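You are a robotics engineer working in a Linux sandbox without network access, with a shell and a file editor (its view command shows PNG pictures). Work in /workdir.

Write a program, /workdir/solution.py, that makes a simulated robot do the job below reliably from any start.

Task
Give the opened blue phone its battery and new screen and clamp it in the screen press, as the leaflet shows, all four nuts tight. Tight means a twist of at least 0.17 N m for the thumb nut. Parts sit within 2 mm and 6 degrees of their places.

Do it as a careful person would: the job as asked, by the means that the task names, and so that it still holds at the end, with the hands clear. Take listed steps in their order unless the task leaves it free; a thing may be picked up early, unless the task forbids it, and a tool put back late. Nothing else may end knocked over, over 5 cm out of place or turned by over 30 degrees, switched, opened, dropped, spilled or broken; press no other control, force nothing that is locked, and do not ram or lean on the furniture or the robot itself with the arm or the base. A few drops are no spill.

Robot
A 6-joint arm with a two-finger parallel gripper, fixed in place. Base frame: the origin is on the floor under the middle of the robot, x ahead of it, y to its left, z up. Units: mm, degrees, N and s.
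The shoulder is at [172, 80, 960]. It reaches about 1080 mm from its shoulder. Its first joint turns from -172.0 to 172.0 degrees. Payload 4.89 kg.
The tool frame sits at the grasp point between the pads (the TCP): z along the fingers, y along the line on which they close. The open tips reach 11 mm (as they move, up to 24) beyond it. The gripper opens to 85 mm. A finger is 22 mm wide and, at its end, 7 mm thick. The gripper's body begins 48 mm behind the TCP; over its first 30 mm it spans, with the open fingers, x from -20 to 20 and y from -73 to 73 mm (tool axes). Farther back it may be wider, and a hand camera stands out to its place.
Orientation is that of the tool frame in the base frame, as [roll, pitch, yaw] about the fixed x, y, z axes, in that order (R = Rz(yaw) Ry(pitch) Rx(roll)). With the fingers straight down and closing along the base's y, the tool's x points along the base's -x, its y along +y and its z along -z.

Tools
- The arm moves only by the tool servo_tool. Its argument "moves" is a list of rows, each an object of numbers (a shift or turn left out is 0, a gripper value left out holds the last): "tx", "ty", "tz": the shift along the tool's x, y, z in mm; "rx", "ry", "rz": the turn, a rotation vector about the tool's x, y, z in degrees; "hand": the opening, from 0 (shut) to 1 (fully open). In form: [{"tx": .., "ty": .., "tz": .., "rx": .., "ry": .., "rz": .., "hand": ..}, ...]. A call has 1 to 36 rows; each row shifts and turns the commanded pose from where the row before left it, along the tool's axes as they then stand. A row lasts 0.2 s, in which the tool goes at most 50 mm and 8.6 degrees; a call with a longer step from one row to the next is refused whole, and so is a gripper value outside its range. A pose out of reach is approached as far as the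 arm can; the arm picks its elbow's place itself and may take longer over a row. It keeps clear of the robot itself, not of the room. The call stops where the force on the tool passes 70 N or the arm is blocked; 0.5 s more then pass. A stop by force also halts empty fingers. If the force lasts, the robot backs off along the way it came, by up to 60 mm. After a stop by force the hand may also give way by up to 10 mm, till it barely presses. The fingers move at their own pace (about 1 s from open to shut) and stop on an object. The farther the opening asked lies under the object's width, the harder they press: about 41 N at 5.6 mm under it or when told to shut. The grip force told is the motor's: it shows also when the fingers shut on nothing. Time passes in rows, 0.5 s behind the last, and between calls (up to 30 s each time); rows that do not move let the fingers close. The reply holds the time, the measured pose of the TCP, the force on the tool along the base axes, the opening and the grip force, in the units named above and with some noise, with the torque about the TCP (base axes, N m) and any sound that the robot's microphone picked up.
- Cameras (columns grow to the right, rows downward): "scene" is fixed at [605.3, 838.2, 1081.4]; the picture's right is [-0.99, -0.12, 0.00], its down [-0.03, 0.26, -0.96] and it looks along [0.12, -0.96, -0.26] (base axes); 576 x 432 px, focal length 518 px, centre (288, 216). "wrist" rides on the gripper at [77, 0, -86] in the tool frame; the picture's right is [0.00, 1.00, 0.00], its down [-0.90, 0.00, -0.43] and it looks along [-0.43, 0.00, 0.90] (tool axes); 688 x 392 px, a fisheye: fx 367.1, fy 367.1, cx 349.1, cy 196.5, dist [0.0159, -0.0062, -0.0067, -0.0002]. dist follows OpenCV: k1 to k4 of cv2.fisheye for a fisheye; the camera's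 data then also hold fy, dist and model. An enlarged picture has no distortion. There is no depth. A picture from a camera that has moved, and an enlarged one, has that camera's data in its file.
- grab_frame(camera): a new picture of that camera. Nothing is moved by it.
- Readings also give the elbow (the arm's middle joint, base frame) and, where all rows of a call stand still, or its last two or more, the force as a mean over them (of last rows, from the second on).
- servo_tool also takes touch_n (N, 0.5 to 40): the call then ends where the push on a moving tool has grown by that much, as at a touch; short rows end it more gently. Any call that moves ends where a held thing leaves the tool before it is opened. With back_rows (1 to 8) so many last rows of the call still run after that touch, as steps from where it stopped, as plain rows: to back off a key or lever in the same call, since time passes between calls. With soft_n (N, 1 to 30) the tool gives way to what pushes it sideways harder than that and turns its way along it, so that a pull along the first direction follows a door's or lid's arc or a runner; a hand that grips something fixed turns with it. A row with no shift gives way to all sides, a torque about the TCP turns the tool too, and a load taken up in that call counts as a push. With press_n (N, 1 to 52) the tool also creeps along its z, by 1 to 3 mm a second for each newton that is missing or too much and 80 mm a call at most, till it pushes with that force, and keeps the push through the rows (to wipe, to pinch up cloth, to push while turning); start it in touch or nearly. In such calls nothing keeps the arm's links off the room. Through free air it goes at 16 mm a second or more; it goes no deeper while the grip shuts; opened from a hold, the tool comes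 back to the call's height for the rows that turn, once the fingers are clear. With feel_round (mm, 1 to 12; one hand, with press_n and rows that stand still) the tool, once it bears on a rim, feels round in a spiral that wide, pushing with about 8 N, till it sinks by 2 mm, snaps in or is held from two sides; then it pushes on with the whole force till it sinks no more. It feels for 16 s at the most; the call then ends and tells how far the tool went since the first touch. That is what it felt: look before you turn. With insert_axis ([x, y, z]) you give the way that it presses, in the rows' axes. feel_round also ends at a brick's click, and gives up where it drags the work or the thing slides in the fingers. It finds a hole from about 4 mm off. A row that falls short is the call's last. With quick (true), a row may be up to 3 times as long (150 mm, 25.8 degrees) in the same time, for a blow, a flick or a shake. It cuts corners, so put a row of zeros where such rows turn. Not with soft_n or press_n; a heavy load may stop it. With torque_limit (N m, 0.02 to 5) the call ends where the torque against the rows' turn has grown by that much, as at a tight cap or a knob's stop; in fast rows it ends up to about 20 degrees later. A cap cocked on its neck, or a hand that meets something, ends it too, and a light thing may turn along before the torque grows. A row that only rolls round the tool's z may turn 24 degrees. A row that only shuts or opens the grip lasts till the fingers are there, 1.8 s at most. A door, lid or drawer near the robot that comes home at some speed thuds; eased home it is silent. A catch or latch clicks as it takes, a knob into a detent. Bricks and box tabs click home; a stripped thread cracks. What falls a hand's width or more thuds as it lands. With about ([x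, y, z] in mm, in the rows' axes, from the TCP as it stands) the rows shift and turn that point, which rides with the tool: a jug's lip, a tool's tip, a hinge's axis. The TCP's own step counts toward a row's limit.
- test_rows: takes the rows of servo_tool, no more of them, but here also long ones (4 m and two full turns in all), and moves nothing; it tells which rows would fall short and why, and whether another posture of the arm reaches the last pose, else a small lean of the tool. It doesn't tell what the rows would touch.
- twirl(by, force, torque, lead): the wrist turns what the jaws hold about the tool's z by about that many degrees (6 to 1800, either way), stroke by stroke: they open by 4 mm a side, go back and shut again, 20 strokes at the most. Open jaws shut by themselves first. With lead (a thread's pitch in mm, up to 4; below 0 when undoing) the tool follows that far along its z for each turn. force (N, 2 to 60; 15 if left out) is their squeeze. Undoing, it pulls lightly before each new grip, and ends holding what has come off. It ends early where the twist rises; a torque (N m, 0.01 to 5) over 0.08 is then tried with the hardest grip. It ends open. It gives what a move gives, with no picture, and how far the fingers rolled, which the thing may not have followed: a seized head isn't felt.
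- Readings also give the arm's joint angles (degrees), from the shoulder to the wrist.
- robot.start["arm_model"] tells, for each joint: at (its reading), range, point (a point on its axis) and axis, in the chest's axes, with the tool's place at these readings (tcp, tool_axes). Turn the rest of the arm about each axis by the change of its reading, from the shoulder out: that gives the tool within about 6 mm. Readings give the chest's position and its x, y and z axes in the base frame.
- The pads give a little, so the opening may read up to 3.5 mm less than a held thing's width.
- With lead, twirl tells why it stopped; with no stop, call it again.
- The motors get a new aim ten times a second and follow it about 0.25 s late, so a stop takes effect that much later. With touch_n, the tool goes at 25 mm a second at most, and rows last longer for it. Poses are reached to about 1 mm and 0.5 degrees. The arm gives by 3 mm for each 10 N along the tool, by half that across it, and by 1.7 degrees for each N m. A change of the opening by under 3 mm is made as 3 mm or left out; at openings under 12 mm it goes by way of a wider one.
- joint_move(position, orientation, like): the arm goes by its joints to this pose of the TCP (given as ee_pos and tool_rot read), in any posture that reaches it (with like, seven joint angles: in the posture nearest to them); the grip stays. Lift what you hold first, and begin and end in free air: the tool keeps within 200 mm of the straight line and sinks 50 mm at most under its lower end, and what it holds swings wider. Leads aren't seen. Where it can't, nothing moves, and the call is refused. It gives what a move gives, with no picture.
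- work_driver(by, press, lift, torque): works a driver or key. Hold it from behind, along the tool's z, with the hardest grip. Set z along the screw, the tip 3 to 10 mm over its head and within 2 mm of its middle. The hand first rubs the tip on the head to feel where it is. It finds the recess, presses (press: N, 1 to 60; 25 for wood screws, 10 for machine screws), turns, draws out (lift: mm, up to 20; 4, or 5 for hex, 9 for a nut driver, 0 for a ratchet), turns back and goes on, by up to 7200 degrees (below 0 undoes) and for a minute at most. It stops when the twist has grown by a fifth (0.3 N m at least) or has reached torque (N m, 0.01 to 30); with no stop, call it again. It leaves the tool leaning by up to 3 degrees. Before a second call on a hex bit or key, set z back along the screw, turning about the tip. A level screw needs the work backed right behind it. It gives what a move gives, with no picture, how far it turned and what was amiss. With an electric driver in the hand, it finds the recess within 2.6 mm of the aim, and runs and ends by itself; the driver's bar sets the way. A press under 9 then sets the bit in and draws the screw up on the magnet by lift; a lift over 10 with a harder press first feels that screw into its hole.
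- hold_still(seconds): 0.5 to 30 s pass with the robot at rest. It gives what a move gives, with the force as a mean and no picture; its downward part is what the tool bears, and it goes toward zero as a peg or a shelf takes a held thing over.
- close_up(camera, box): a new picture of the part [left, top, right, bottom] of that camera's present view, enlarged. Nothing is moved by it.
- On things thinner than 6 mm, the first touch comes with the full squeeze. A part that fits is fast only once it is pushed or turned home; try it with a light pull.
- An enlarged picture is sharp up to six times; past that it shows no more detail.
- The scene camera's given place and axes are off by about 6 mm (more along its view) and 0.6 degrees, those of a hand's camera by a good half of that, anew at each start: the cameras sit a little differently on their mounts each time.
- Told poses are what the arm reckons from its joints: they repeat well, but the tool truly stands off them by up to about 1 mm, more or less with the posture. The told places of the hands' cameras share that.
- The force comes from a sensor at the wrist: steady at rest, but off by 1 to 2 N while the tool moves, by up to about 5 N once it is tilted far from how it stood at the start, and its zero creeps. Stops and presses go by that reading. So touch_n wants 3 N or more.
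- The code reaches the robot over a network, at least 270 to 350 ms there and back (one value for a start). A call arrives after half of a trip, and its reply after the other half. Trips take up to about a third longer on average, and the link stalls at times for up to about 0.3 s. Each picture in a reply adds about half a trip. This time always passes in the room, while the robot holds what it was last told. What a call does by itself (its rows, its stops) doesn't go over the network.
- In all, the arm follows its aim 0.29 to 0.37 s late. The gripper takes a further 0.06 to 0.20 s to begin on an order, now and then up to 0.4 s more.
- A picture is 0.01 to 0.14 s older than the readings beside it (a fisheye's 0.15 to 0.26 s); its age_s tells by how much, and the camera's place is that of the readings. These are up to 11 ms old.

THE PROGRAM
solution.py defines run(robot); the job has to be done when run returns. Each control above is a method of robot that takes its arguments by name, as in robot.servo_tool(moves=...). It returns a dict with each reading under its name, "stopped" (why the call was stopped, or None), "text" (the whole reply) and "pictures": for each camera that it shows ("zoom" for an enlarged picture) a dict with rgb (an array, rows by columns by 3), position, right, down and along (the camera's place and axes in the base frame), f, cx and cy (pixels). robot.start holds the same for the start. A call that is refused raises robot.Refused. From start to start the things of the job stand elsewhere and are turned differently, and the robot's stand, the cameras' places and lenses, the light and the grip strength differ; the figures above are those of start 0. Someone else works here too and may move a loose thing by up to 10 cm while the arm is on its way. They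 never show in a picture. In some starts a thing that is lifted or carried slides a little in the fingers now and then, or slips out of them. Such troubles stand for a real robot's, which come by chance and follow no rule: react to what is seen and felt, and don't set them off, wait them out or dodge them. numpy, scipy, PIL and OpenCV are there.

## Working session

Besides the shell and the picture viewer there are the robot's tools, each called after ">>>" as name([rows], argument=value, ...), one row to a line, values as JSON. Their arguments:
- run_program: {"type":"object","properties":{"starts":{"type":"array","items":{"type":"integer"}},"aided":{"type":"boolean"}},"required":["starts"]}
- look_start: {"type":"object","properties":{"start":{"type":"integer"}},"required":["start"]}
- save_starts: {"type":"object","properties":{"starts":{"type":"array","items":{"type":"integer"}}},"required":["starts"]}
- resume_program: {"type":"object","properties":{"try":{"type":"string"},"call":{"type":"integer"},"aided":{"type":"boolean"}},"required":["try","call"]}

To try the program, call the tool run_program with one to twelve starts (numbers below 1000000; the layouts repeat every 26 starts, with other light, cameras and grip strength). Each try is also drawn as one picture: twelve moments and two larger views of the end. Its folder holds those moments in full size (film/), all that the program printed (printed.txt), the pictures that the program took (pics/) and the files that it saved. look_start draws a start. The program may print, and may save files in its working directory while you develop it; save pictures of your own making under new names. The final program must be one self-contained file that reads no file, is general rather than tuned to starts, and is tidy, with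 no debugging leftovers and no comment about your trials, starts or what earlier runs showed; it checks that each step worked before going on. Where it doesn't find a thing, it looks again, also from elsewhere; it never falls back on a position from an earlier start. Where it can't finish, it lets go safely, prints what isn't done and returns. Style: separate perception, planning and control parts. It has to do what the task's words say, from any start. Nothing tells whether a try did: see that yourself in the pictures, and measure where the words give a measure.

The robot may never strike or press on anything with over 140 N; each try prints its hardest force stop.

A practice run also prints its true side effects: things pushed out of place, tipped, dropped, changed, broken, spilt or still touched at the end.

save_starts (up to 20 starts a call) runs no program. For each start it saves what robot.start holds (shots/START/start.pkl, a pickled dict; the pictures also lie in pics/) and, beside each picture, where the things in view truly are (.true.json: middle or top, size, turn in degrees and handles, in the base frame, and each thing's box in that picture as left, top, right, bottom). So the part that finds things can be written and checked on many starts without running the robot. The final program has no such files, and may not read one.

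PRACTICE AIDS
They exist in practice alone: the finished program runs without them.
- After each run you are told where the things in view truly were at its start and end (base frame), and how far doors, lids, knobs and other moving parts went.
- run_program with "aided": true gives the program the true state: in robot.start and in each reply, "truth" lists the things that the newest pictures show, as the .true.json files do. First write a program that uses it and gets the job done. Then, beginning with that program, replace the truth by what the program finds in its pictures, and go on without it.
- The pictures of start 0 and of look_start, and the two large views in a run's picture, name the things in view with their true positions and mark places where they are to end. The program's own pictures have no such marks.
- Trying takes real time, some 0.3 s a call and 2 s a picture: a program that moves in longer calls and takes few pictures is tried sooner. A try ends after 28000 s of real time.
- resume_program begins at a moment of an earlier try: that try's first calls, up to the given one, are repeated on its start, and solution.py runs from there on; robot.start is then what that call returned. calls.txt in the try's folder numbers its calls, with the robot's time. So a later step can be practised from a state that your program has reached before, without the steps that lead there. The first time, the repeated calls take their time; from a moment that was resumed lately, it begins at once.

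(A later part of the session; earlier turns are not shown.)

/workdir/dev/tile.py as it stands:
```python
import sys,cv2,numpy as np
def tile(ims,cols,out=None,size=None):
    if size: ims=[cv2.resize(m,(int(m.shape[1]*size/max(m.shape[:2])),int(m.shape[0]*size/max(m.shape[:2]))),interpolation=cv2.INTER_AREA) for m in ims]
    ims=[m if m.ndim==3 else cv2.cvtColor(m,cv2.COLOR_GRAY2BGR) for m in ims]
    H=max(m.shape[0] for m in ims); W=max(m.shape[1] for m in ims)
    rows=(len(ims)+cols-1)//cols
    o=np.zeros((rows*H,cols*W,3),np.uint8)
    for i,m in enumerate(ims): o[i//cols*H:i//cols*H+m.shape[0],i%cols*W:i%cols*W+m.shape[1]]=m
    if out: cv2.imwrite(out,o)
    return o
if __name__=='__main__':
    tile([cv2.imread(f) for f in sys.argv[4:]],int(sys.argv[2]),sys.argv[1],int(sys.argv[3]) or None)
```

```bash
cd /workdir; ls runs | tail -20; for r in runs/023*; do echo $r; grep -E "turned|stroke" $r/log.txt | tail -60; done; cat dev/x_tight.py; cat dev/resume.py; cat dev/lab.py
```

```text
016_start3
017_start0
018_start11
018_start13
018_start14
018_start15
018_start17
018_start18
018_start2
018_start22
018_start6
018_start7
018_start8
018_start9
019_start14
020_start14
021_start14
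022_start14
023_start26
023_start41
runs/023_start26
[584s] stroke 161.75 None [ 2.3 -2.  -0.6] 0.04 [ 0.23 -0.22  0.05]
[596s] stroke 330.04 None [ 3.9 -1.1  0.4] 0.03 [-0.27 -0.12 -0.63]
[607s] stroke 330.15 None [0.1 0.6 2.5] 0.02 [ 0.53 -0.22  0.68]
[618s] stroke 329.98 None [0.7 0.7 2.7] 0.03 [ 0.83 -0.22 -0.2 ]
[630s] stroke 330.01 None [-0.2  0.5 -0.3] 0.03 [ 0.33 -0.22  0.52]
[640s] stroke 330.0 None [-0.1  0.3  2.2] 0.03 [ 0.33 -0.32  0.13]
[651s] stroke 258.06 None [ 2.9 -2.2  0.3] 0.01 [-0.27 -0.42 -0.15]
[687s] stroke 156.01 None [1.1 2.1 3.6] 0.03 [ 0.78 -0.01 -0.27]
[701s] stroke 329.92 None [ 0.7  0.3 -3.4] -0.01 [-0.32 -0.21 -1.85]
[713s] stroke 329.96 None [ 0.8 -0.3  2.4] 0.02 [-0.02 -0.01  0.77]
[725s] stroke 330.0 None [ 0.3 -0.2  1.9] 0.0 [-0.12 -0.21  0.08]
[738s] stroke 330.01 None [0.9 0.3 0.5] 0.02 [-0.22 -0.31  0.6 ]
[750s] stroke 329.93 None [0.6 0.7 2.1] 0.02 [-0.12 -0.11  0.42]
[760s] stroke 264.17 None [1.  0.1 2.4] 0.01 [-0.02 -0.01  0.95]
[795s] stroke 170.74 None [ 0.4 -0.4 -1.1] 0.03 [-0.14  0.51  0.07]
[807s] stroke 330.08 None [-0.4 -0.7 -1.1] -0.02 [ 0.36  0.21 -0.31]
[820s] stroke 329.96 None [-0.7  0.2  2.7] 0.02 [0.36 0.11 0.71]
[832s] stroke 329.91 None [0.3 0.1 2.1] 0.01 [-0.14  0.11  0.02]
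[844s] stroke 330.06 None [0.3 0.  3.3] 0.02 [0.16 0.21 0.94]
[856s] stroke 330.01 None [ 0.7 -0.4  2.8] 0.03 [0.36 0.11 0.16]
[867s] stroke 249.24 None [-0.1 -0.2  2.1] 0.04 [-0.14  0.11  1.05]
[901s] stroke 163.45 None [ 0.1  0.2 -0.1] 0.02 [ 0.12 -0.15  0.15]
[913s] stroke 329.92 None [-0.2  1.   2.6] 0.02 [ 0.02 -0.05 -0.13]
[924s] stroke 329.92 None [-0.6  0.5  3.5] 0.02 [-0.08 -0.35  0.79]
[935s] stroke 330.06 None [ 0.2 -0.3  2.7] 0.03 [ 0.32 -0.15  0.3 ]
[946s] stroke 330.01 None [0.4 0.  0.3] 0.03 [ 0.22 -0.05  0.42]
[957s] stroke 330.06 None [-0.1 -0.6  2.6] 0.03 [-0.08 -0.05  0.14]
[967s] stroke 256.58 None [-0.1 -0.9  0.9] 0.02 [-0.08 -0.15  0.65]
[988s] turned 35.5 False -0.01 0.0 [ 2.5 -2.4  0.1] 34.4
[999s] turned 34.7 False -0.02 0.01 [ 0.6  0.4 -0.4] 35.4
[1010s] turned 34.9 False -0.03 0.0 [-0.3  1.2 -0.5] 35.1
[1021s] turned 35.2 False -0.02 0.0 [ 0.1 -0.4  0.4] 34.6
[1036s] turned 35.1 False -0.03 0.01 [0.4 0.1 0.9] 35.0
[1047s] turned 34.7 False -0.01 0.03 [0.2 0.5 1.3] 34.9
[1057s] turned 34.5 False -0.02 0.01 [0.4 0.  0. ] 34.6
[1068s] turned 34.7 False 0.0 0.01 [ 0.4 -0.9  0.9] 35.1
[1084s] turned 34.7 False -0.01 0.04 [-0.1  0.2  0.8] 34.5
[1096s] turned 35.0 False 0.02 0.06 [ 1.3 -0.6 -0.1] 34.8
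[1106s] turned 34.8 False -0.02 0.06 [-0.8  0.5  0. ] 34.7
[1117s] turned 34.7 False 0.01 0.07 [ 1.  -0.8  0.8] 35.2
[1132s] turned 4.5 True 0.0 -0.06 [-0.4 -0.8  1.6] 34.7
[1141s] turned 9.6 True 0.0 -0.18 [-0.5  0.   0.4] 35.0
[1152s] turned 20.5 True 0.0 -0.14 [0.  0.3 1. ] 34.7
[1162s] turned 13.7 True -0.01 -0.19 [ 1.6 -0.7  1. ] 34.5
[1176s] turned 1.8 True -0.03 -0.22 [ 0.8 -0.1  0.2] 34.6
[1186s] turned 8.4 True 0.0 -0.15 [ 0.7  0.7 -0.1] 34.8
[1196s] turned 4.7 True -0.02 -0.2 [1.7 0.4 1. ] 33.9
[1206s] turned 2.2 True 0.01 -0.18 [ 1.1 -0.5 -0.1] 35.0
runs/023_start41
[585s] stroke 162.44 None [0.4 0.8 2.8] 0.05 [-0.28  0.64  0.15]
[598s] stroke 330.12 None [0.9 0.9 2.8] 0.03 [-0.38  0.64 -0.13]
[610s] stroke 330.03 None [ 3.9  1.9 -0.2] 0.03 [ 0.52  0.04 -0.42]
[622s] stroke 329.9 None [0.5 2.9 1.7] 0.05 [0.42 0.34 0.1 ]
[634s] stroke 330.03 None [ 0.1  0.1 -2.5] -0.02 [ 0.22  0.44 -0.38]
[647s] stroke 330.0 None [-0.1 -0.1  2.8] 0.04 [-0.08  0.34  0.43]
[658s] stroke 257.48 None [1.2 0.3 3. ] 0.04 [-0.18  0.34  0.15]
[693s] stroke 158.45 None [-2.1  2.   0.7] 0.04 [-0.19  0.56  0.04]
[704s] stroke 330.0 None [-0.2  3.7  0.4] 0.03 [ 0.11  0.56 -0.14]
[716s] stroke 329.92 None [0.  0.6 3.2] 0.04 [-0.09  0.66 -0.43]
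[728s] stroke 330.15 None [-0.3 -0.1  2.7] 0.04 [0.11 0.46 0.39]
[741s] stroke 330.01 None [ 1.  -0.9 -1.8] 0.0 [ 0.01  0.46 -0.49]
[754s] stroke 330.0 None [-2.4  2.2  2.2] 0.05 [0.21 0.56 0.32]
[766s] stroke 261.47 None [0.  4.1 2.2] 0.04 [0.21 0.46 0.25]
[836s] stroke 156.88 None [2.2 3.3 0.5] 0.05 [-0.05  0.67  0.04]
[848s] stroke 329.96 None [3.8 0.5 2.6] 0.05 [ 0.25  0.67 -0.55]
[861s] stroke 330.1 None [2.7 2.2 0.9] 0.02 [-0.75  0.57 -0.43]
[873s] stroke 329.95 None [0.6 2.5 2.1] 0.05 [0.85 0.57 0.09]
[886s] stroke 330.04 None [3.8 1.  0. ] 0.06 [ 0.95  0.57 -0.7 ]
[897s] stroke 329.87 None [-1.7  3.   2.8] 0.04 [0.45 0.57 0.62]
[909s] stroke 263.21 None [3.9 1.6 1. ] 0.01 [ 0.65  0.67 -0.15]
[986s] stroke 164.52 None [-2.   2.6  1.7] 0.05 [-0.49  0.41 -0.04]
[997s] stroke 330.0 None [0.3 0.  3. ] 0.04 [ 0.01  0.31 -0.23]
[1008s] stroke 330.04 None [ 0.  -0.2  0.3] 0.05 [0.01 0.21 0.19]
[1020s] stroke 330.01 None [-0.6 -0.2  2. ] 0.05 [ 0.11  0.41 -0.19]
[1031s] stroke 329.86 None [-0.3  0.1  2.1] 0.04 [0.11 0.31 0.82]
[1043s] stroke 330.06 None [-0.3  0.1  2.4] 0.03 [0.11 0.41 0.14]
[1054s] stroke 255.5 None [0.3 0.3 0.3] 0.02 [0.21 0.51 0.05]
[1075s] turned 34.9 False 0.0 0.01 [ 0.5  0.6 -0.4] 33.8
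[1086s] turned 34.9 False -0.01 0.01 [0.  0.3 1.1] 33.5
[1098s] turned 35.1 False -0.01 0.01 [-0.5  0.5  0.6] 33.6
[1109s] turned 35.2 False 0.01 0.0 [ 0.2 -0.1  0.7] 34.1
[1124s] turned 35.1 False 0.0 0.02 [ 0.8 -0.5  1.1] 33.8
[1135s] turned 34.9 False -0.01 0.03 [ 0.5 -0.8  0.5] 33.6
[1146s] turned 35.2 False 0.01 0.02 [ 0.  -1.3  0.5] 33.7
[1158s] turned 34.9 False -0.01 0.04 [ 0.4 -0.1  0.9] 33.7
[1173s] turned 34.9 False -0.01 0.04 [-0.2 -0.8  0.9] 33.8
[1184s] turned 34.7 False -0.01 0.06 [-0.3  0.2  0.8] 33.3
[1195s] turned 35.0 False -0.01 0.05 [1.  0.2 0.7] 34.0
[1207s] turned 34.9 False 0.0 0.11 [0.8 0.8 1.4] 33.9
[1221s] turned 10.2 True 0.03 -0.08 [-0.3 -0.1  0. ] 33.9
[1232s] turned 14.5 True -0.01 -0.13 [0.7 0.1 0.8] 33.1
[1244s] turned 23.7 True -0.01 -0.09 [ 0.7 -0.3  0.4] 33.2
[1254s] turned 7.8 True -0.02 -0.18 [ 0.  -0.3  1.2] 33.9
[1269s] turned 15.6 True -0.04 -0.15 [ 0.2 -0.2  1.3] 34.1
[1279s] turned 2.0 True 0.01 -0.19 [-0.2 -0.4  0.4] 34.8
[1288s] turned 1.4 True 0.01 -0.19 [ 0.4 -0.9  1.2] 33.5
[1298s] turned 8.3 True 0.0 -0.18 [ 1.3 -1.4  0.7] 33.2
def run(robot):
    job = resumed(robot, '018_start14'); arm = job.arm
    nuts = [t for t in job.scene.things if t.kind is NUT]
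    log(brief(robot))
    def goto(i, roll=-100):
        p = [t for t in truth(robot) if t['name'] == 'thumb nut'][i]['centre']
        swing = job.reach.solve(hand_pose(p, 0))[0]
        at = hand_pose(np.r_[p[:2], 813 + tip_reach(24) - NUT.bite], swing - roll)
        arm.travel(at.raised(16), at.p[2] + 16, 33); arm.move(at); return at
    for rnd, (n, st) in enumerate([(1, 120), (1, 40), (2, 15), (2, 15), (2, 15), (2, 15), (2, 15), (2, 15), (2, 15)]):
        for i in range(4):
            at = goto(i); arm.jaws(0); tq = []
            for k in range(n):
                arm.roll(st, at.p); tq.append(arm.reply['ft_torque'][2])
            f = arm.force
            arm.jaws(33); a = brief(robot); robot.hold_still(seconds=2); b = brief(robot)
            log(rnd, i, tq, f, a, '' if a == b else '\n      THEN ' + b)
import glob
def resumed(robot, run):
    """A Job as it stood in an earlier try; the scene comes from the truth."""
    s = int(run.split('start')[-1])
    st = pickle.load(open(f'/workdir/runs/{run}/start.pkl' if glob.glob(f'/workdir/runs/{run}/start.pkl') else f'/workdir/shots/{s}/start.pkl', 'rb'))
    now = robot.hold_still(seconds=.5)
    robot.start.clear(); robot.start.update(st)
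    job = Job(robot)
    job.arm.note(now); job.arm.aim = job.arm.pose
    job.eye.mount = Pose(*pickle.load(open(sorted(glob.glob(f'/workdir/runs/{run}/v*.pkl'))[-1], 'rb'))['mount'])
    T = truth(robot)
    job.scene = Scene(true_pose([t for t in T if t['name'] == 'press base'][0]))
    for t in T:
        if t['name'] in KINDS and t['name'] != 'press base':
            P = true_pose(t); local = job.scene.base.pose.inv()(P.p)
            job.scene.add(Thing(KINDS[t['name']], P, abs(local[0]) < 62 and abs(local[1]) < 92))
    return job
def truth(robot): return robot.close_up(camera='scene', box=[0, 0, 576, 432])['truth']
def brief(robot):
    T = truth(robot)
    return ' '.join(f"{t['name'].split()[-1][:4]}:" + (f"{t['yaw']:.0f}/{t['centre'][2]:.0f}" if t['name'] != 'press base' else f"{t['centre'][:2]}{t['yaw']:.0f}") + (f"t{t['tilt']}" if t['tilt'] else '') for t in T if t['name'] in ('press base', 'thumb nut', 'end stop', 'clamp bar'))
import sys,json,pickle,time,os,glob; os.chdir('/tmp'); _out=sys.stdout; sys.path.insert(0,'/workdir/dev')
exec(compile(''.join(open(f).read() for f in sorted(glob.glob('/workdir/src/[0-9]*.py'))),'all','exec'))
exec(open('/workdir/dev/aided.py').read().split('def aided_stock')[0])
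from tile import tile
np.set_printoptions(suppress=True, precision=2, linewidth=200)
Pose.__repr__ = lambda s: f"<{s.p[0]:.2f} {s.p[1]:.2f} {s.p[2]:.2f} r {turn_of(s.R)[0]:.1f} {turn_of(s.R)[1]:.1f} yaw {s.yaw:.2f}>"
def log(*a): pass
def load_view(run,n):
    d=pickle.load(open(f'/workdir/runs/{run}/v{n:03d}.pkl','rb'))
    return View(dict(rgb=cv2.imdecode(d['jpg'],1)[:,:,::-1],f=d['f'],cx=d['cx'],cy=d['cy'],dist=d['dist']),Pose(*d['tool']),d['opening'],Pose(*d['mount']))
def load_fits(run):
    f=open(f'/workdir/runs/{run}/fits.pkl','rb'); o=[]
    while True:
        try: n,k,p,b,a,kw,r,q=pickle.load(f); o.append((n,KINDS[k],Pose(*p),Boxes(*b),a,kw,Pose(*r),q))
        except EOFError: return o
def load_survey(f):
    d=pickle.load(open(f,'rb')); v=View(d['pic'],Pose(*d['tool']),d['opening'],Pose(*d['mount'])); v.truth=d['truth']; v.base=Pose(*d['base']) if 'base' in d else None; return v
def draw(view,items,scale=1):
    c=cv2.resize(view.rgb[:,:,::-1].copy(),None,fx=scale,fy=scale)
    for kind,p,col in items:
        for u in view.project(p(visible_edges(view,kind,p,NOTHING)[:,:3])): cv2.circle(c,tuple(np.rint(((u+.5)*scale-.5)*16).astype(int)),12,col,-1,cv2.LINE_AA,4)
    return c
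```

```bash
cd /workdir; for r in runs/019* runs/02[012]*; do echo $r; ls $r | head -20 | tr '\n' ' '; echo; cut -c1-260 $r/log.txt | tail -40; done; cat runs/023_start26/printed.txt | cut -c1-300; ls runs/023_start26 | grep -v '^v'
```

```text
runs/019_start14
calls.txt film film.png pics printed.txt solution.py 
runs/020_start14
calls.txt film film.png pics printed.txt solution.py 
runs/021_start14
calls.txt film film.png log.txt pics printed.txt solution.py 
[1228s] tight 0.2 stopped in row 4: the torque g 10.7 [-0.04, 0.07, 0.07] [ 2.2  0.3 -0.3]
[1230s] base:[822.0, -149.0]-90 stop:91/776t6 stop:-91/771t1 bar:-90/794 bar:90/794 nut:80/806 nut:-163/806 nut:15/806 nut:-50/806
[1242s] tight 0.2 None 60.2 [-0.04, 0.4, 0.02] [-10.3  -0.1   5. ]
[1244s] base:[822.0, -150.0]-90 stop:91/775t7 stop:-90/771t1 bar:-90/794 bar:90/794 nut:89/806 nut:144/806 nut:26/806 nut:-48/806
[1256s]   ! stopped in row 8: the torque grew by the amount asked; the commanded pose is now the measured one
[1256s] tight 0.2 stopped in row 8: the torque g 43.2 [-0.09, 0.12, -0.1] [0.2 0.9 0. ]
[1258s] base:[822.0, -150.0]-90 stop:92/776t8 stop:-90/772t1 bar:-90/794 bar:90/794 nut:86/806 nut:162/806 nut:-15/806 nut:-50/806
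[1268s]   ! stopped in row 3: the torque grew by the amount asked; the commanded pose is now the measured one
[1268s] tight 0.2 stopped in row 3: the torque g 12.6 [-0.06, 0.14, -0.15] [0.8 0.4 0.3]
[1270s] base:[822.0, -150.0]-90 stop:91/776t8 stop:-90/772t1 bar:-90/794 bar:90/794 nut:86/806 nut:162/806 nut:-14/806 nut:-50/806
[1280s]   ! stopped in row 3: the torque grew by the amount asked; the commanded pose is now the measured one
[1280s] tight 0.25 stopped in row 3: the torque g 6.2 [-0.11, 0.13, -0.01] [1.8 0.9 1. ]
[1282s] base:[822.0, -150.0]-90 stop:92/776t8 stop:-90/772t1 bar:-90/794 bar:90/794 nut:86/806 nut:162/806 nut:-14/806 nut:-50/806
[1294s] tight 0.25 None 60.0 [-0.02, 0.38, 0.07] [-8.7  2.   3.4]
[1296s] base:[822.0, -150.0]-90 stop:92/777t8 stop:-90/772t1 bar:-90/794 bar:90/794 nut:86/806 nut:104/806 nut:8/806 nut:-58/806
[1309s] tight 0.25 None 59.7 [-0.11, 0.31, 0.08] [-6.1  1.3  0.4]
[1311s] base:[823.0, -149.0]-90 stop:91/778t8 stop:-91/771 bar:-90/794 bar:90/794 nut:96/806 nut:135/806 nut:-28/806 nut:-53/806
[1323s]   ! stopped in row 7: the torque grew by the amount asked; the commanded pose is now the measured one
[1323s] tight 0.25 stopped in row 7: the torque g 25.4 [-0.06, 0.18, 0.02] [0.1 0.2 0. ]
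[1325s] base:[822.0, -149.0]-91 stop:91/778t9 stop:-91/771 bar:-91/794 bar:89/794 nut:98/806 nut:136/806 nut:2/806 nut:-58/806
[1337s] tight 0.3 None 59.8 [-0.14, 0.14, 0.11] [-5.4 -0.8 -0.1]
[1339s] base:[822.0, -147.0]-90 stop:93/780t11 stop:-91/771 bar:-90/794 bar:90/794 nut:98/806 nut:143/806 nut:16/806 nut:-59/806
[1352s] tight 0.3 None 60.1 [-0.11, 0.26, 0.11] [-5.   0.2 -1.8]
[1353s] base:[823.0, -148.0]-90 stop:93/780t14 stop:-91/771 bar:-90/794 bar:90/794 nut:131/806 nut:95/806 nut:31/806 nut:-42/806
[1366s] tight 0.3 None 59.9 [-0.09, 0.14, 0.04] [-6.8  1.7  2.8]
[1368s] base:[823.0, -148.0]-90 stop:91/780t14 stop:-91/771 bar:-90/794 bar:90/794 nut:134/806 nut:149/806 nut:10/806 nut:-59/806
[1380s]   ! stopped in row 6: the torque grew by the amount asked; the commanded pose is now the measured one
[1380s] tight 0.3 stopped in row 6: the torque g 26.7 [-0.04, 0.17, 0.0] [-1.1  1.6  2.5]
[1382s] base:[822.0, -149.0]-91 stop:91/780t14 stop:-92/771 bar:-91/794 bar:89/794 nut:130/806 nut:162/806 nut:23/806 nut:-60/806
[1394s] tight 0.4 None 59.9 [-0.01, 0.45, 0.12] [-11.2   2.3  11. ]
[1396s] base:[822.0, -147.0]-91 stop:91/780t13 stop:-92/771 bar:-91/794 bar:89/794 nut:128/806 nut:163/806 nut:27/806 nut:-59/806
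[1408s] tight 0.4 None 59.6 [-0.02, 0.37, 0.11] [-14.5   2.3   4.7]
[1410s] base:[822.0, -148.0]-91 stop:93/780t13 stop:-91/771 bar:-91/794 bar:89/794 nut:135/806 nut:120/806 nut:34/806 nut:-53/806
[1424s] tight 0.4 None 60.1 [-0.01, 0.29, 0.07] [-7.2  0.9  1.7]
[1426s] base:[822.0, -148.0]-91 stop:94/780t13 stop:-91/771 bar:-91/794 bar:89/794 nut:143/806 nut:159/806 nut:11/806 nut:-59/806
[1439s] tight 0.4 None 59.4 [-0.03, 0.38, 0.19] [-13.2  -0.2   0.3]
[1441s] base:[822.0, -149.0]-91 stop:93/780t13 stop:-92/771 bar:-91/794 bar:89/794 nut:144/806 nut:158/806 nut:24/806 nut:-60/806
[1444s] base:[822.0, -149.0]-91 stop:93/780t13 stop:-92/771t1 bar:-91/794 bar:89/794 nut:145/806 nut:159/806 nut:25/806 nut:-57/806
[1444s] base:[822.0, -149.0]-91 stop:93/780t13 stop:-92/771t1 bar:-91/794 bar:89/794 nut:145/806 nut:159/806 nut:25/806 nut:-57/806
[1444s] base:[822.0, -149.0]-91 stop:93/780t13 stop:-92/771t1 bar:-91/794 bar:89/794 nut:145/806 nut:159/806 nut:25/806 nut:-57/806
runs/022_start14
calls.txt film film.png log.txt pics printed.txt solution.py 
[1089s] base:[824.0, -152.0]-90 stop:90/771 stop:-90/771 bar:-90/794 bar:90/794 nut:150/807 nut:-87/807 nut:-120/807 nut:151/807
[1102s] 0 0 [0.02] [-2.2  3.4  0.8] base:[824.0, -152.0]-90 stop:90/771 stop:-90/771 bar:-90/794 bar:90/794 nut:30/806 nut:-87/807 nut:-120/807 nut:151/807 
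[1120s] 0 1 [0.03] [-1.8  3.1  0.3] base:[824.0, -152.0]-90 stop:90/771 stop:-90/771 bar:-90/794 bar:90/794 nut:30/806 nut:152/806 nut:-120/807 nut:151/807 
[1138s] 0 2 [0.04] [-1.8  5.2  0.3] base:[824.0, -152.0]-90 stop:90/771 stop:-90/771 bar:-90/794 bar:90/794 nut:30/806 nut:152/806 nut:119/806 nut:151/807 
[1156s] 0 3 [0.02] [-3.   5.2  0.9] base:[824.0, -152.0]-90 stop:90/771 stop:-90/771 bar:-90/794 bar:90/794 nut:30/806 nut:152/806 nut:119/806 nut:30/806 
[1173s] 1 0 [0.02] [-0.7  1.   0. ] base:[824.0, -152.0]-90 stop:90/771 stop:-90/771 bar:-90/794 bar:90/794 nut:-10/806 nut:152/806 nut:119/806 nut:30/806 
[1188s] 1 1 [0.05] [-4.1  1.6  0.3] base:[824.0, -152.0]-90 stop:90/771 stop:-90/771 bar:-90/794 bar:90/794 nut:-10/806 nut:112/806 nut:119/806 nut:30/806 
[1202s] 1 2 [0.05] [-0.6  1.   0.3] base:[824.0, -152.0]-90 stop:90/771 stop:-90/771 bar:-90/794 bar:90/794 nut:-10/806 nut:112/806 nut:80/806 nut:30/806 
[1218s] 1 3 [0.04] [-3.1  3.9  1.1] base:[824.0, -152.0]-90 stop:90/771 stop:-90/771 bar:-90/794 bar:90/794 nut:-10/806 nut:112/806 nut:80/806 nut:-10/806 
[1234s] 2 0 [0.07, 0.07] [-0.3  3.7  0.9] base:[824.0, -152.0]-90 stop:90/771 stop:-90/771 bar:-90/794 bar:90/794 nut:-40/806 nut:112/806 nut:80/806 nut:-10/806 
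[1250s] 2 1 [0.07, 0.12] [-2.6  1.4  0.7] base:[824.0, -152.0]-90 stop:90/771 stop:-90/771 bar:-90/794 bar:90/794 nut:-40/806 nut:88/806 nut:80/806 nut:-10/806 
[1266s] 2 2 [0.07, 0.11] [-3.3  0.8  0.8] base:[824.0, -152.0]-90 stop:90/771 stop:-90/771 bar:-90/794 bar:90/794 nut:-40/806 nut:88/806 nut:50/806 nut:-10/806 
[1282s] 2 3 [0.05, 0.13] [-3.4  1.2  3. ] base:[824.0, -152.0]-90 stop:90/771 stop:-90/771 bar:-90/794 bar:90/794 nut:-40/806 nut:88/806 nut:50/806 nut:-40/806 
[1298s] 3 0 [0.17, 0.07] [-3.6  2.1  0.1] base:[824.0, -152.0]-90 stop:90/771 stop:-90/771 bar:-90/794 bar:90/794 nut:-56/806 nut:88/806 nut:50/806 nut:-40/806 
[1313s] 3 1 [0.19, 0.28] [-2.7  1.   0.5] base:[824.0, -152.0]-90 stop:90/771 stop:-90/771 bar:-90/794 bar:90/794 nut:-56/806 nut:63/806 nut:50/806 nut:-40/806 
[1329s] 3 2 [0.16, 0.22] [-2.9  1.4  0.2] base:[824.0, -152.0]-90 stop:90/771 stop:-90/771 bar:-90/794 bar:90/794 nut:-56/806 nut:63/806 nut:37/806 nut:-40/806 
[1346s] 3 3 [0.04, 0.2] [-2.7  1.9 -0.3] base:[824.0, -152.0]-90 stop:90/771 stop:-90/771 bar:-90/794 bar:90/794 nut:-56/806 nut:63/806 nut:37/806 nut:-56/806 
[1362s] 4 0 [0.27, 0.22] [-2.5  1.   1. ] base:[824.0, -152.0]-90 stop:90/771 stop:-90/771 bar:-90/794 bar:90/794 nut:-71/806 nut:63/806 nut:37/806 nut:-56/806 
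[1378s] 4 1 [0.16, 0.19] [0.1 2.5 0.5] base:[824.0, -152.0]-90 stop:90/771 stop:-90/771 bar:-90/794 bar:90/794 nut:-71/806 nut:61/806 nut:37/806 nut:-56/806 
[1393s] 4 2 [0.26, 0.16] [-2.   1.7  0.8] base:[824.0, -152.0]-90 stop:90/771 stop:-90/771 bar:-90/794 bar:90/794 nut:-71/806 nut:61/806 nut:23/806 nut:-56/806 
[1409s] 4 3 [0.2, 0.02] [-2.4  1.7  0.5] base:[824.0, -152.0]-90 stop:90/771 stop:-90/771 bar:-90/794 bar:90/794 nut:-71/806 nut:61/806 nut:23/806 nut:-63/806 
[1425s] 5 0 [0.07, 0.25] [-2.4  1.8  0.8] base:[824.0, -152.0]-90 stop:90/771 stop:-90/771 bar:-90/794 bar:90/794 nut:-73/806 nut:61/806 nut:23/806 nut:-63/806 
[1441s] 5 1 [0.16, 0.19] [0.8 0.5 0.1] base:[824.0, -152.0]-90 stop:90/771 stop:-90/771 bar:-90/794 bar:90/794 nut:-73/806 nut:60/806 nut:23/806 nut:-63/806 
[1457s] 5 2 [0.25, 0.18] [-1.7  1.7  0.5] base:[824.0, -152.0]-90 stop:90/771 stop:-90/771 bar:-90/794 bar:90/794 nut:-73/806 nut:60/806 nut:22/806 nut:-63/806 
[1472s] 5 3 [0.24, 0.07] [-1.8  1.9  1.2] base:[824.0, -152.0]-90 stop:90/771 stop:-90/771 bar:-90/794 bar:90/794 nut:-73/806 nut:60/806 nut:22/806 nut:-64/806 
[1488s] 6 0 [0.08, 0.28] [-2.4  1.5  0.2] base:[824.0, -152.0]-90 stop:90/771 stop:-90/771 bar:-90/794 bar:90/794 nut:-74/806 nut:60/806 nut:22/806 nut:-64/806 
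[1504s] 6 1 [0.18, 0.17] [-2.4  2.   2.1] base:[824.0, -152.0]-90 stop:90/771 stop:-90/771 bar:-90/794 bar:90/794 nut:-74/806 nut:59/806 nut:22/806 nut:-64/806 
[1520s] 6 2 [0.19, 0.18] [-2.4  1.8  0.8] base:[824.0, -152.0]-90 stop:90/771 stop:-90/771 bar:-90/794 bar:90/794 nut:-74/806 nut:59/806 nut:21/806 nut:-64/806 
[1535s] 6 3 [0.27, 0.08] [-3.5  2.   0.5] base:[824.0, -152.0]-90 stop:90/771 stop:-90/771 bar:-90/794 bar:90/794 nut:-74/806 nut:59/806 nut:21/806 nut:-65/806 
[1551s] 7 0 [0.08, 0.27] [-3.   1.1  1.5] base:[824.0, -152.0]-90 stop:90/771 stop:-90/771 bar:-90/794 bar:90/794 nut:-76/806 nut:59/806 nut:21/806 nut:-65/806 
[1567s] 7 1 [0.19, 0.13] [-1.6  2.4  1. ] base:[824.0, -152.0]-90 stop:90/771 stop:-90/771 bar:-90/794 bar:90/794 nut:-76/806 nut:58/806 nut:21/806 nut:-65/806 
[1583s] 7 2 [0.16, 0.05] [-3.7  2.8  1.3] base:[824.0, -152.0]-90 stop:90/771 stop:-90/771 bar:-90/794 bar:90/794 nut:-76/806 nut:58/806 nut:20/806 nut:-65/806 
[1599s] 7 3 [0.28, 0.11] [-1.9  1.5  0.1] base:[824.0, -152.0]-90 stop:90/771 stop:-90/771 bar:-90/794 bar:90/794 nut:-76/806 nut:58/806 nut:20/806 nut:-66/806 
[1615s] 8 0 [0.12, 0.25] [-3.   0.8  1.1] base:[824.0, -152.0]-90 stop:90/771 stop:-90/771 bar:-90/794 bar:90/794 nut:-77/806 nut:58/806 nut:20/806 nut:-66/806 
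[1631s] 8 1 [0.18, 0.11] [-2.4  1.6  0.6] base:[824.0, -152.0]-90 stop:90/771 stop:-90/771 bar:-90/794 bar:90/794 nut:-77/806 nut:58/806 nut:20/806 nut:-66/806 
[1648s] 8 2 [0.13, 0.18] [-3.2  2.1  0.8] base:[824.0, -152.0]-90 stop:90/771 stop:-90/771 bar:-90/794 bar:90/794 nut:-77/806 nut:58/806 nut:19/806 nut:-66/806 
[1664s] 8 3 [0.28, 0.12] [-3.1  2.9  1.2] base:[824.0, -152.0]-90 stop:90/771 stop:-90/771 bar:-90/794 bar:90/794 nut:-77/806 nut:58/806 nut:19/806 nut:-68/806 
calls.txt
film
film.png
fits.pkl
log.txt
pics
printed.txt
solution.py
start.pklcut: runs/019_start14/log.txt: No such file or directory
cut: runs/020_start14/log.txt: No such file or directory
```

```bash
cd /workdir; cat dev/aided.py; cat dev/digest.py dev/show.py dev/ed.py; ls shots; ls runs
```

```text
KINDS = {k.name: k for k in (BASE, STOP, THICK_PAD, TOP_PAD, PLATE, PHONE, BATTERY, SCREEN, BAR, NUT)}
def true_pose(t):
    k = KINDS[t['name']]
    z = {BASE: t['foot_top_z'][0] + 14, SCREEN: t['centre'][2] + 1.5}.get(k, t['foot_top_z'][1])
    P = Pose.flat(*t['centre'][:2], z, t['yaw'] + (-90 if k in (STOP, BAR) else 0))
    return P @ Pose((-4.5, 0, 0)) if k is STOP else P
def aided_stock(self):
    sc = self.scene; sc.things = [t for t in sc.things if t.fitted]
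    for pose in self.outposts():
        self.arm.travel(pose, pose.p[2], FULL_OPENING)
        r = self.arm.robot.grab_frame(camera='wrist'); v = self.eye.view(r['pictures']['wrist'])
        DBG['s'] = DBG.get('s', 0) + 1
        pickle.dump(dict(pic=r['pictures']['wrist'], tool=(v.tool.p, v.tool.R), mount=(v.mount.p, v.mount.R), opening=v.opening, truth=r['truth'], base=(sc.base.pose.p, sc.base.pose.R)), open(f"s{DBG['s']:02d}.pkl", 'wb'))
        for t in r['truth'] + (self.arm.robot.start['truth'] if DBG['s'] == 5 else []):
            if t['name'] in KINDS and t['name'] != 'press base':
                P = true_pose(t).raised(sc.mat - 742)
                if not any(o.kind.name == t['name'] and length(o.pose.p - P.p) < 6 for o in sc.things):
                    sc.add(Thing(KINDS[t['name']], P))
                    if DBG['s'] > 5 or t['tilt']: log('stock', t['name'], t['centre'], t['yaw'], t['tilt'])
def aided_survey(self):
    T = self.arm.robot.start['truth']
    for az in (0, -35):
        self.arm.travel(hand_pose(self.reach.point(620, az, 1080), az), 1080, FULL_OPENING)
        r = self.arm.robot.grab_frame(camera='wrist'); v = self.eye.view(r['pictures']['wrist'])
        pickle.dump(dict(pic=r['pictures']['wrist'], tool=(v.tool.p, v.tool.R), mount=(v.mount.p, v.mount.R), opening=v.opening, truth=r['truth']), open(f"b{-az:02d}.pkl", 'wb'))
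    self.scene = Scene(self.calibrate(true_pose([t for t in T if t['name'] == 'press base'][0])))
    self.take_stock()
Job.survey = aided_survey; Job.take_stock = aided_stock
import sys,glob,re
for d in sorted(glob.glob(f'/workdir/runs/{sys.argv[1]}_start*'),key=lambda d:int(d.split('start')[-1])):
    L=open(d+'/log.txt').read().split('\n'); print('==',d.split('/')[-1])
    pat=re.compile(sys.argv[2]); n=0
    for l in L:
        if pat.search(l):
            print(re.sub(r'<[-\d. ]+r [-\d. ]+yaw [-\d.]+> (?=[\d.]+ <)','',l)[:170]); n+=1
            if n>=int(sys.argv[3] if len(sys.argv)>3 else 30): break
import sys,glob,cv2; sys.path.insert(0,'/workdir/dev')
from tile import tile
d=sorted(glob.glob(f'/workdir/runs/{sys.argv[1]}'))[-1]; cols=int(sys.argv[2]); size=int(sys.argv[3])
ns=[]
for a in sys.argv[4:]:
    ns+=list(range(int(a.split('-')[0]),int(a.split('-')[-1])+1))
import pickle,os
def get(n):
    f=f'{d}/v{n:03d}.jpg'
    return cv2.imread(f) if os.path.exists(f) else cv2.imdecode(pickle.load(open(f[:-3]+'pkl','rb'))['jpg'],1)
tile([get(n) for n in ns],cols,'/tmp/a.png',size or None)
def sub(f,a,b):
    f='/workdir/src/'+f if '/' not in f else f
    s=open(f).read(); assert s.count(a)>=1,(f,a); open(f,'w').write(s.replace(a,b,1))
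0
1
10
11
12
13
14
15
16
17
18
19
2
20
21
22
23
24
25
3
4
5
6
7
8
9
002_start1
004_start0
005_start0
006_start0
007_start0
008_start0
009_start0
010_start0
010_start2
010_start23
010_start7
011_start4
012_start0
013_start0
014_start0
015_start0
016_start0
016_start3
017_start0
018_start11
018_start13
018_start14
018_start15
018_start17
018_start18
018_start2
018_start22
018_start6
018_start7
018_start8
018_start9
019_start14
020_start14
021_start14
022_start14
023_start26
023_start41
```

```bash
cd /workdir; grep -n "see new screen" runs/018_start13/log.txt | cut -c1-200; grep -n "v9[0-3] " runs/018_start6/log.txt | cut -c1-200; for r in runs/018_start* runs/023*; do echo $r $(grep "see new screen" $r/log.txt | awk '{print $1,$12}' | sed 's/\[[0-9]*s\]//' | tr '\n' ' '); done; grep "see new screen" runs/023_start26/log.txt
```

```text
69:[267s] v32 see new screen <661.04 50.33 756.25 r -0.0 -0.0 yaw -95.78> 0.98 <-0.33 0.01 -0.30 r 0.0 0.0 yaw -0.78>
71:[278s] v33 see new screen <660.80 50.19 756.39 r -0.0 -0.0 yaw -95.78> 0.94 <0.16 -0.23 0.14 r 0.0 0.0 yaw -0.00>
73:[293s] v34 see new screen <808.47 -216.25 825.58 r -0.1 0.1 yaw 65.89> 0.4 <0.10 -0.10 -0.01 r -0.1 -0.1 yaw -0.29>
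74:[293s] v34 see new screen <808.41 -216.18 825.79 r 0.1 0.2 yaw 65.92> 0.4 <0.14 -0.02 0.20 r -0.0 -0.1 yaw -0.26>
76:[297s] v35 see new screen <808.72 -215.48 793.06 r -0.1 -0.0 yaw 65.53> 0.45 <0.22 -0.07 -0.02 r -0.1 -0.1 yaw -0.37>
77:[297s] v35 see new screen <809.08 -215.59 792.07 r -0.8 -0.5 yaw 65.57> 0.47 <0.27 -0.44 -1.01 r -0.9 -0.1 yaw -0.34>
79:[299s] v36 see new screen <808.96 -215.46 777.79 r -0.1 -0.2 yaw 65.32> 0.62 <0.06 -0.12 -0.07 r -0.1 -0.1 yaw -0.70>
80:[299s] v36 see new screen <809.04 -215.51 777.49 r -0.3 -0.4 yaw 65.39> 0.61 <0.06 -0.22 -0.37 r -0.3 -0.1 yaw -0.63>
84:[314s] v37 see new screen <809.21 -215.67 772.74 r -0.1 -0.1 yaw 65.96> 0.92 <0.23 -0.35 -0.39 r -0.2 -0.0 yaw -0.17>
86:[314s] v37 see new screen <809.09 -215.61 773.13 r 0.0 0.0 yaw 65.96> 0.91 <0.24 -0.21 0.00 r 0.0 0.0 yaw -0.16>
264:[1113s] v90 see thumb nut <861.19 -445.70 757.77 r -0.0 -0.0 yaw -147.00> 0.53 <-0.03 0.46 -0.01 r 0.0 0.0 yaw -0.00>
266:[1122s] v91 see thumb nut <884.22 -92.74 835.96 r -0.0 -0.3 yaw -120.79> 0.33 <0.07 0.27 -0.01 r 0.1 0.0 yaw 0.00>
267:[1122s] v91 see thumb nut <883.59 -92.35 835.12 r -5.4 9.2 yaw -120.79> 0.63 <0.06 -0.46 -0.85 r -8.9 0.0 yaw -0.00>
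268:[1122s] v91 see press base <850.43 -138.08 756.04 r 0.0 0.0 yaw 89.46> 0.99 <0.13 0.57 -0.04 r 0.0 0.0 yaw -0.02>
269:[1124s] v92 see thumb nut <883.17 -94.17 828.48 r 0.2 0.1 yaw -120.30> 0.64 <0.04 0.02 0.00 r 0.0 0.0 yaw 0.00>
270:[1124s] v92 see press base <850.77 -138.79 755.73 r 0.0 0.0 yaw 89.43> 0.94 <-0.71 -0.35 -0.31 r 0.0 0.0 yaw -0.03>
275:[1147s] v93 see thumb nut <879.26 -15.84 837.19 r -0.0 0.1 yaw -115.56> 0.64 <0.20 -0.93 -0.09 r -0.3 -0.0 yaw 0.00>
runs/018_start11
runs/018_start13 yaw yaw yaw yaw yaw yaw yaw yaw yaw yaw
runs/018_start14 yaw yaw yaw yaw yaw yaw yaw
runs/018_start15
runs/018_start17 yaw yaw yaw yaw yaw yaw yaw
runs/018_start18 yaw yaw yaw yaw yaw yaw yaw
runs/018_start2 yaw yaw yaw yaw yaw yaw yaw
runs/018_start22 yaw yaw yaw yaw yaw yaw yaw
runs/018_start6 yaw yaw yaw yaw yaw yaw yaw
runs/018_start7
runs/018_start8
runs/018_start9 yaw yaw yaw yaw yaw yaw yaw
runs/023_start26 yaw yaw yaw yaw yaw yaw yaw
runs/023_start41 yaw yaw yaw yaw yaw yaw yaw
[369s] v47 see new screen <680.17 204.29 756.31 r -0.0 -0.0 yaw -90.74> 0.98 <-0.51 1.00 -0.39 r 0.0 0.0 yaw 0.02>
[376s] v48 see new screen <680.29 204.42 756.47 r -0.0 -0.0 yaw -90.73> 0.96 <-0.13 0.12 0.16 r 0.0 0.0 yaw 0.01>
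[388s] v49 see new screen <818.77 -50.69 825.28 r 0.6 -0.8 yaw -94.87> 0.93 <0.03 0.36 0.21 r 0.8 0.0 yaw -0.18>
[391s] v50 see new screen <817.99 -50.33 793.05 r 0.0 0.0 yaw -94.85> 0.96 <-0.01 -0.01 0.08 r 0.0 0.0 yaw -0.01>
[394s] v51 see new screen <818.03 -49.82 778.45 r 0.1 0.0 yaw -94.87> 0.95 <-0.01 0.02 -0.01 r -0.0 0.0 yaw 0.00>
[415s] v52 see new screen <818.63 -50.29 772.97 r 0.1 -0.2 yaw -94.60> 0.92 <-0.11 0.37 -0.34 r 0.2 -0.1 yaw 0.10>
[415s] v52 see new screen <818.54 -50.29 773.31 r -0.0 -0.0 yaw -94.60> 0.91 <-0.10 0.28 0.00 r 0.0 0.0 yaw 0.11>
```

```bash
cd /workdir; python dev/show.py 018_start13 2 700 33-36; cp /tmp/a.png /tmp/b.png; python dev/show.py 018_start6 2 700 90-93
```

```text
(no output)
```

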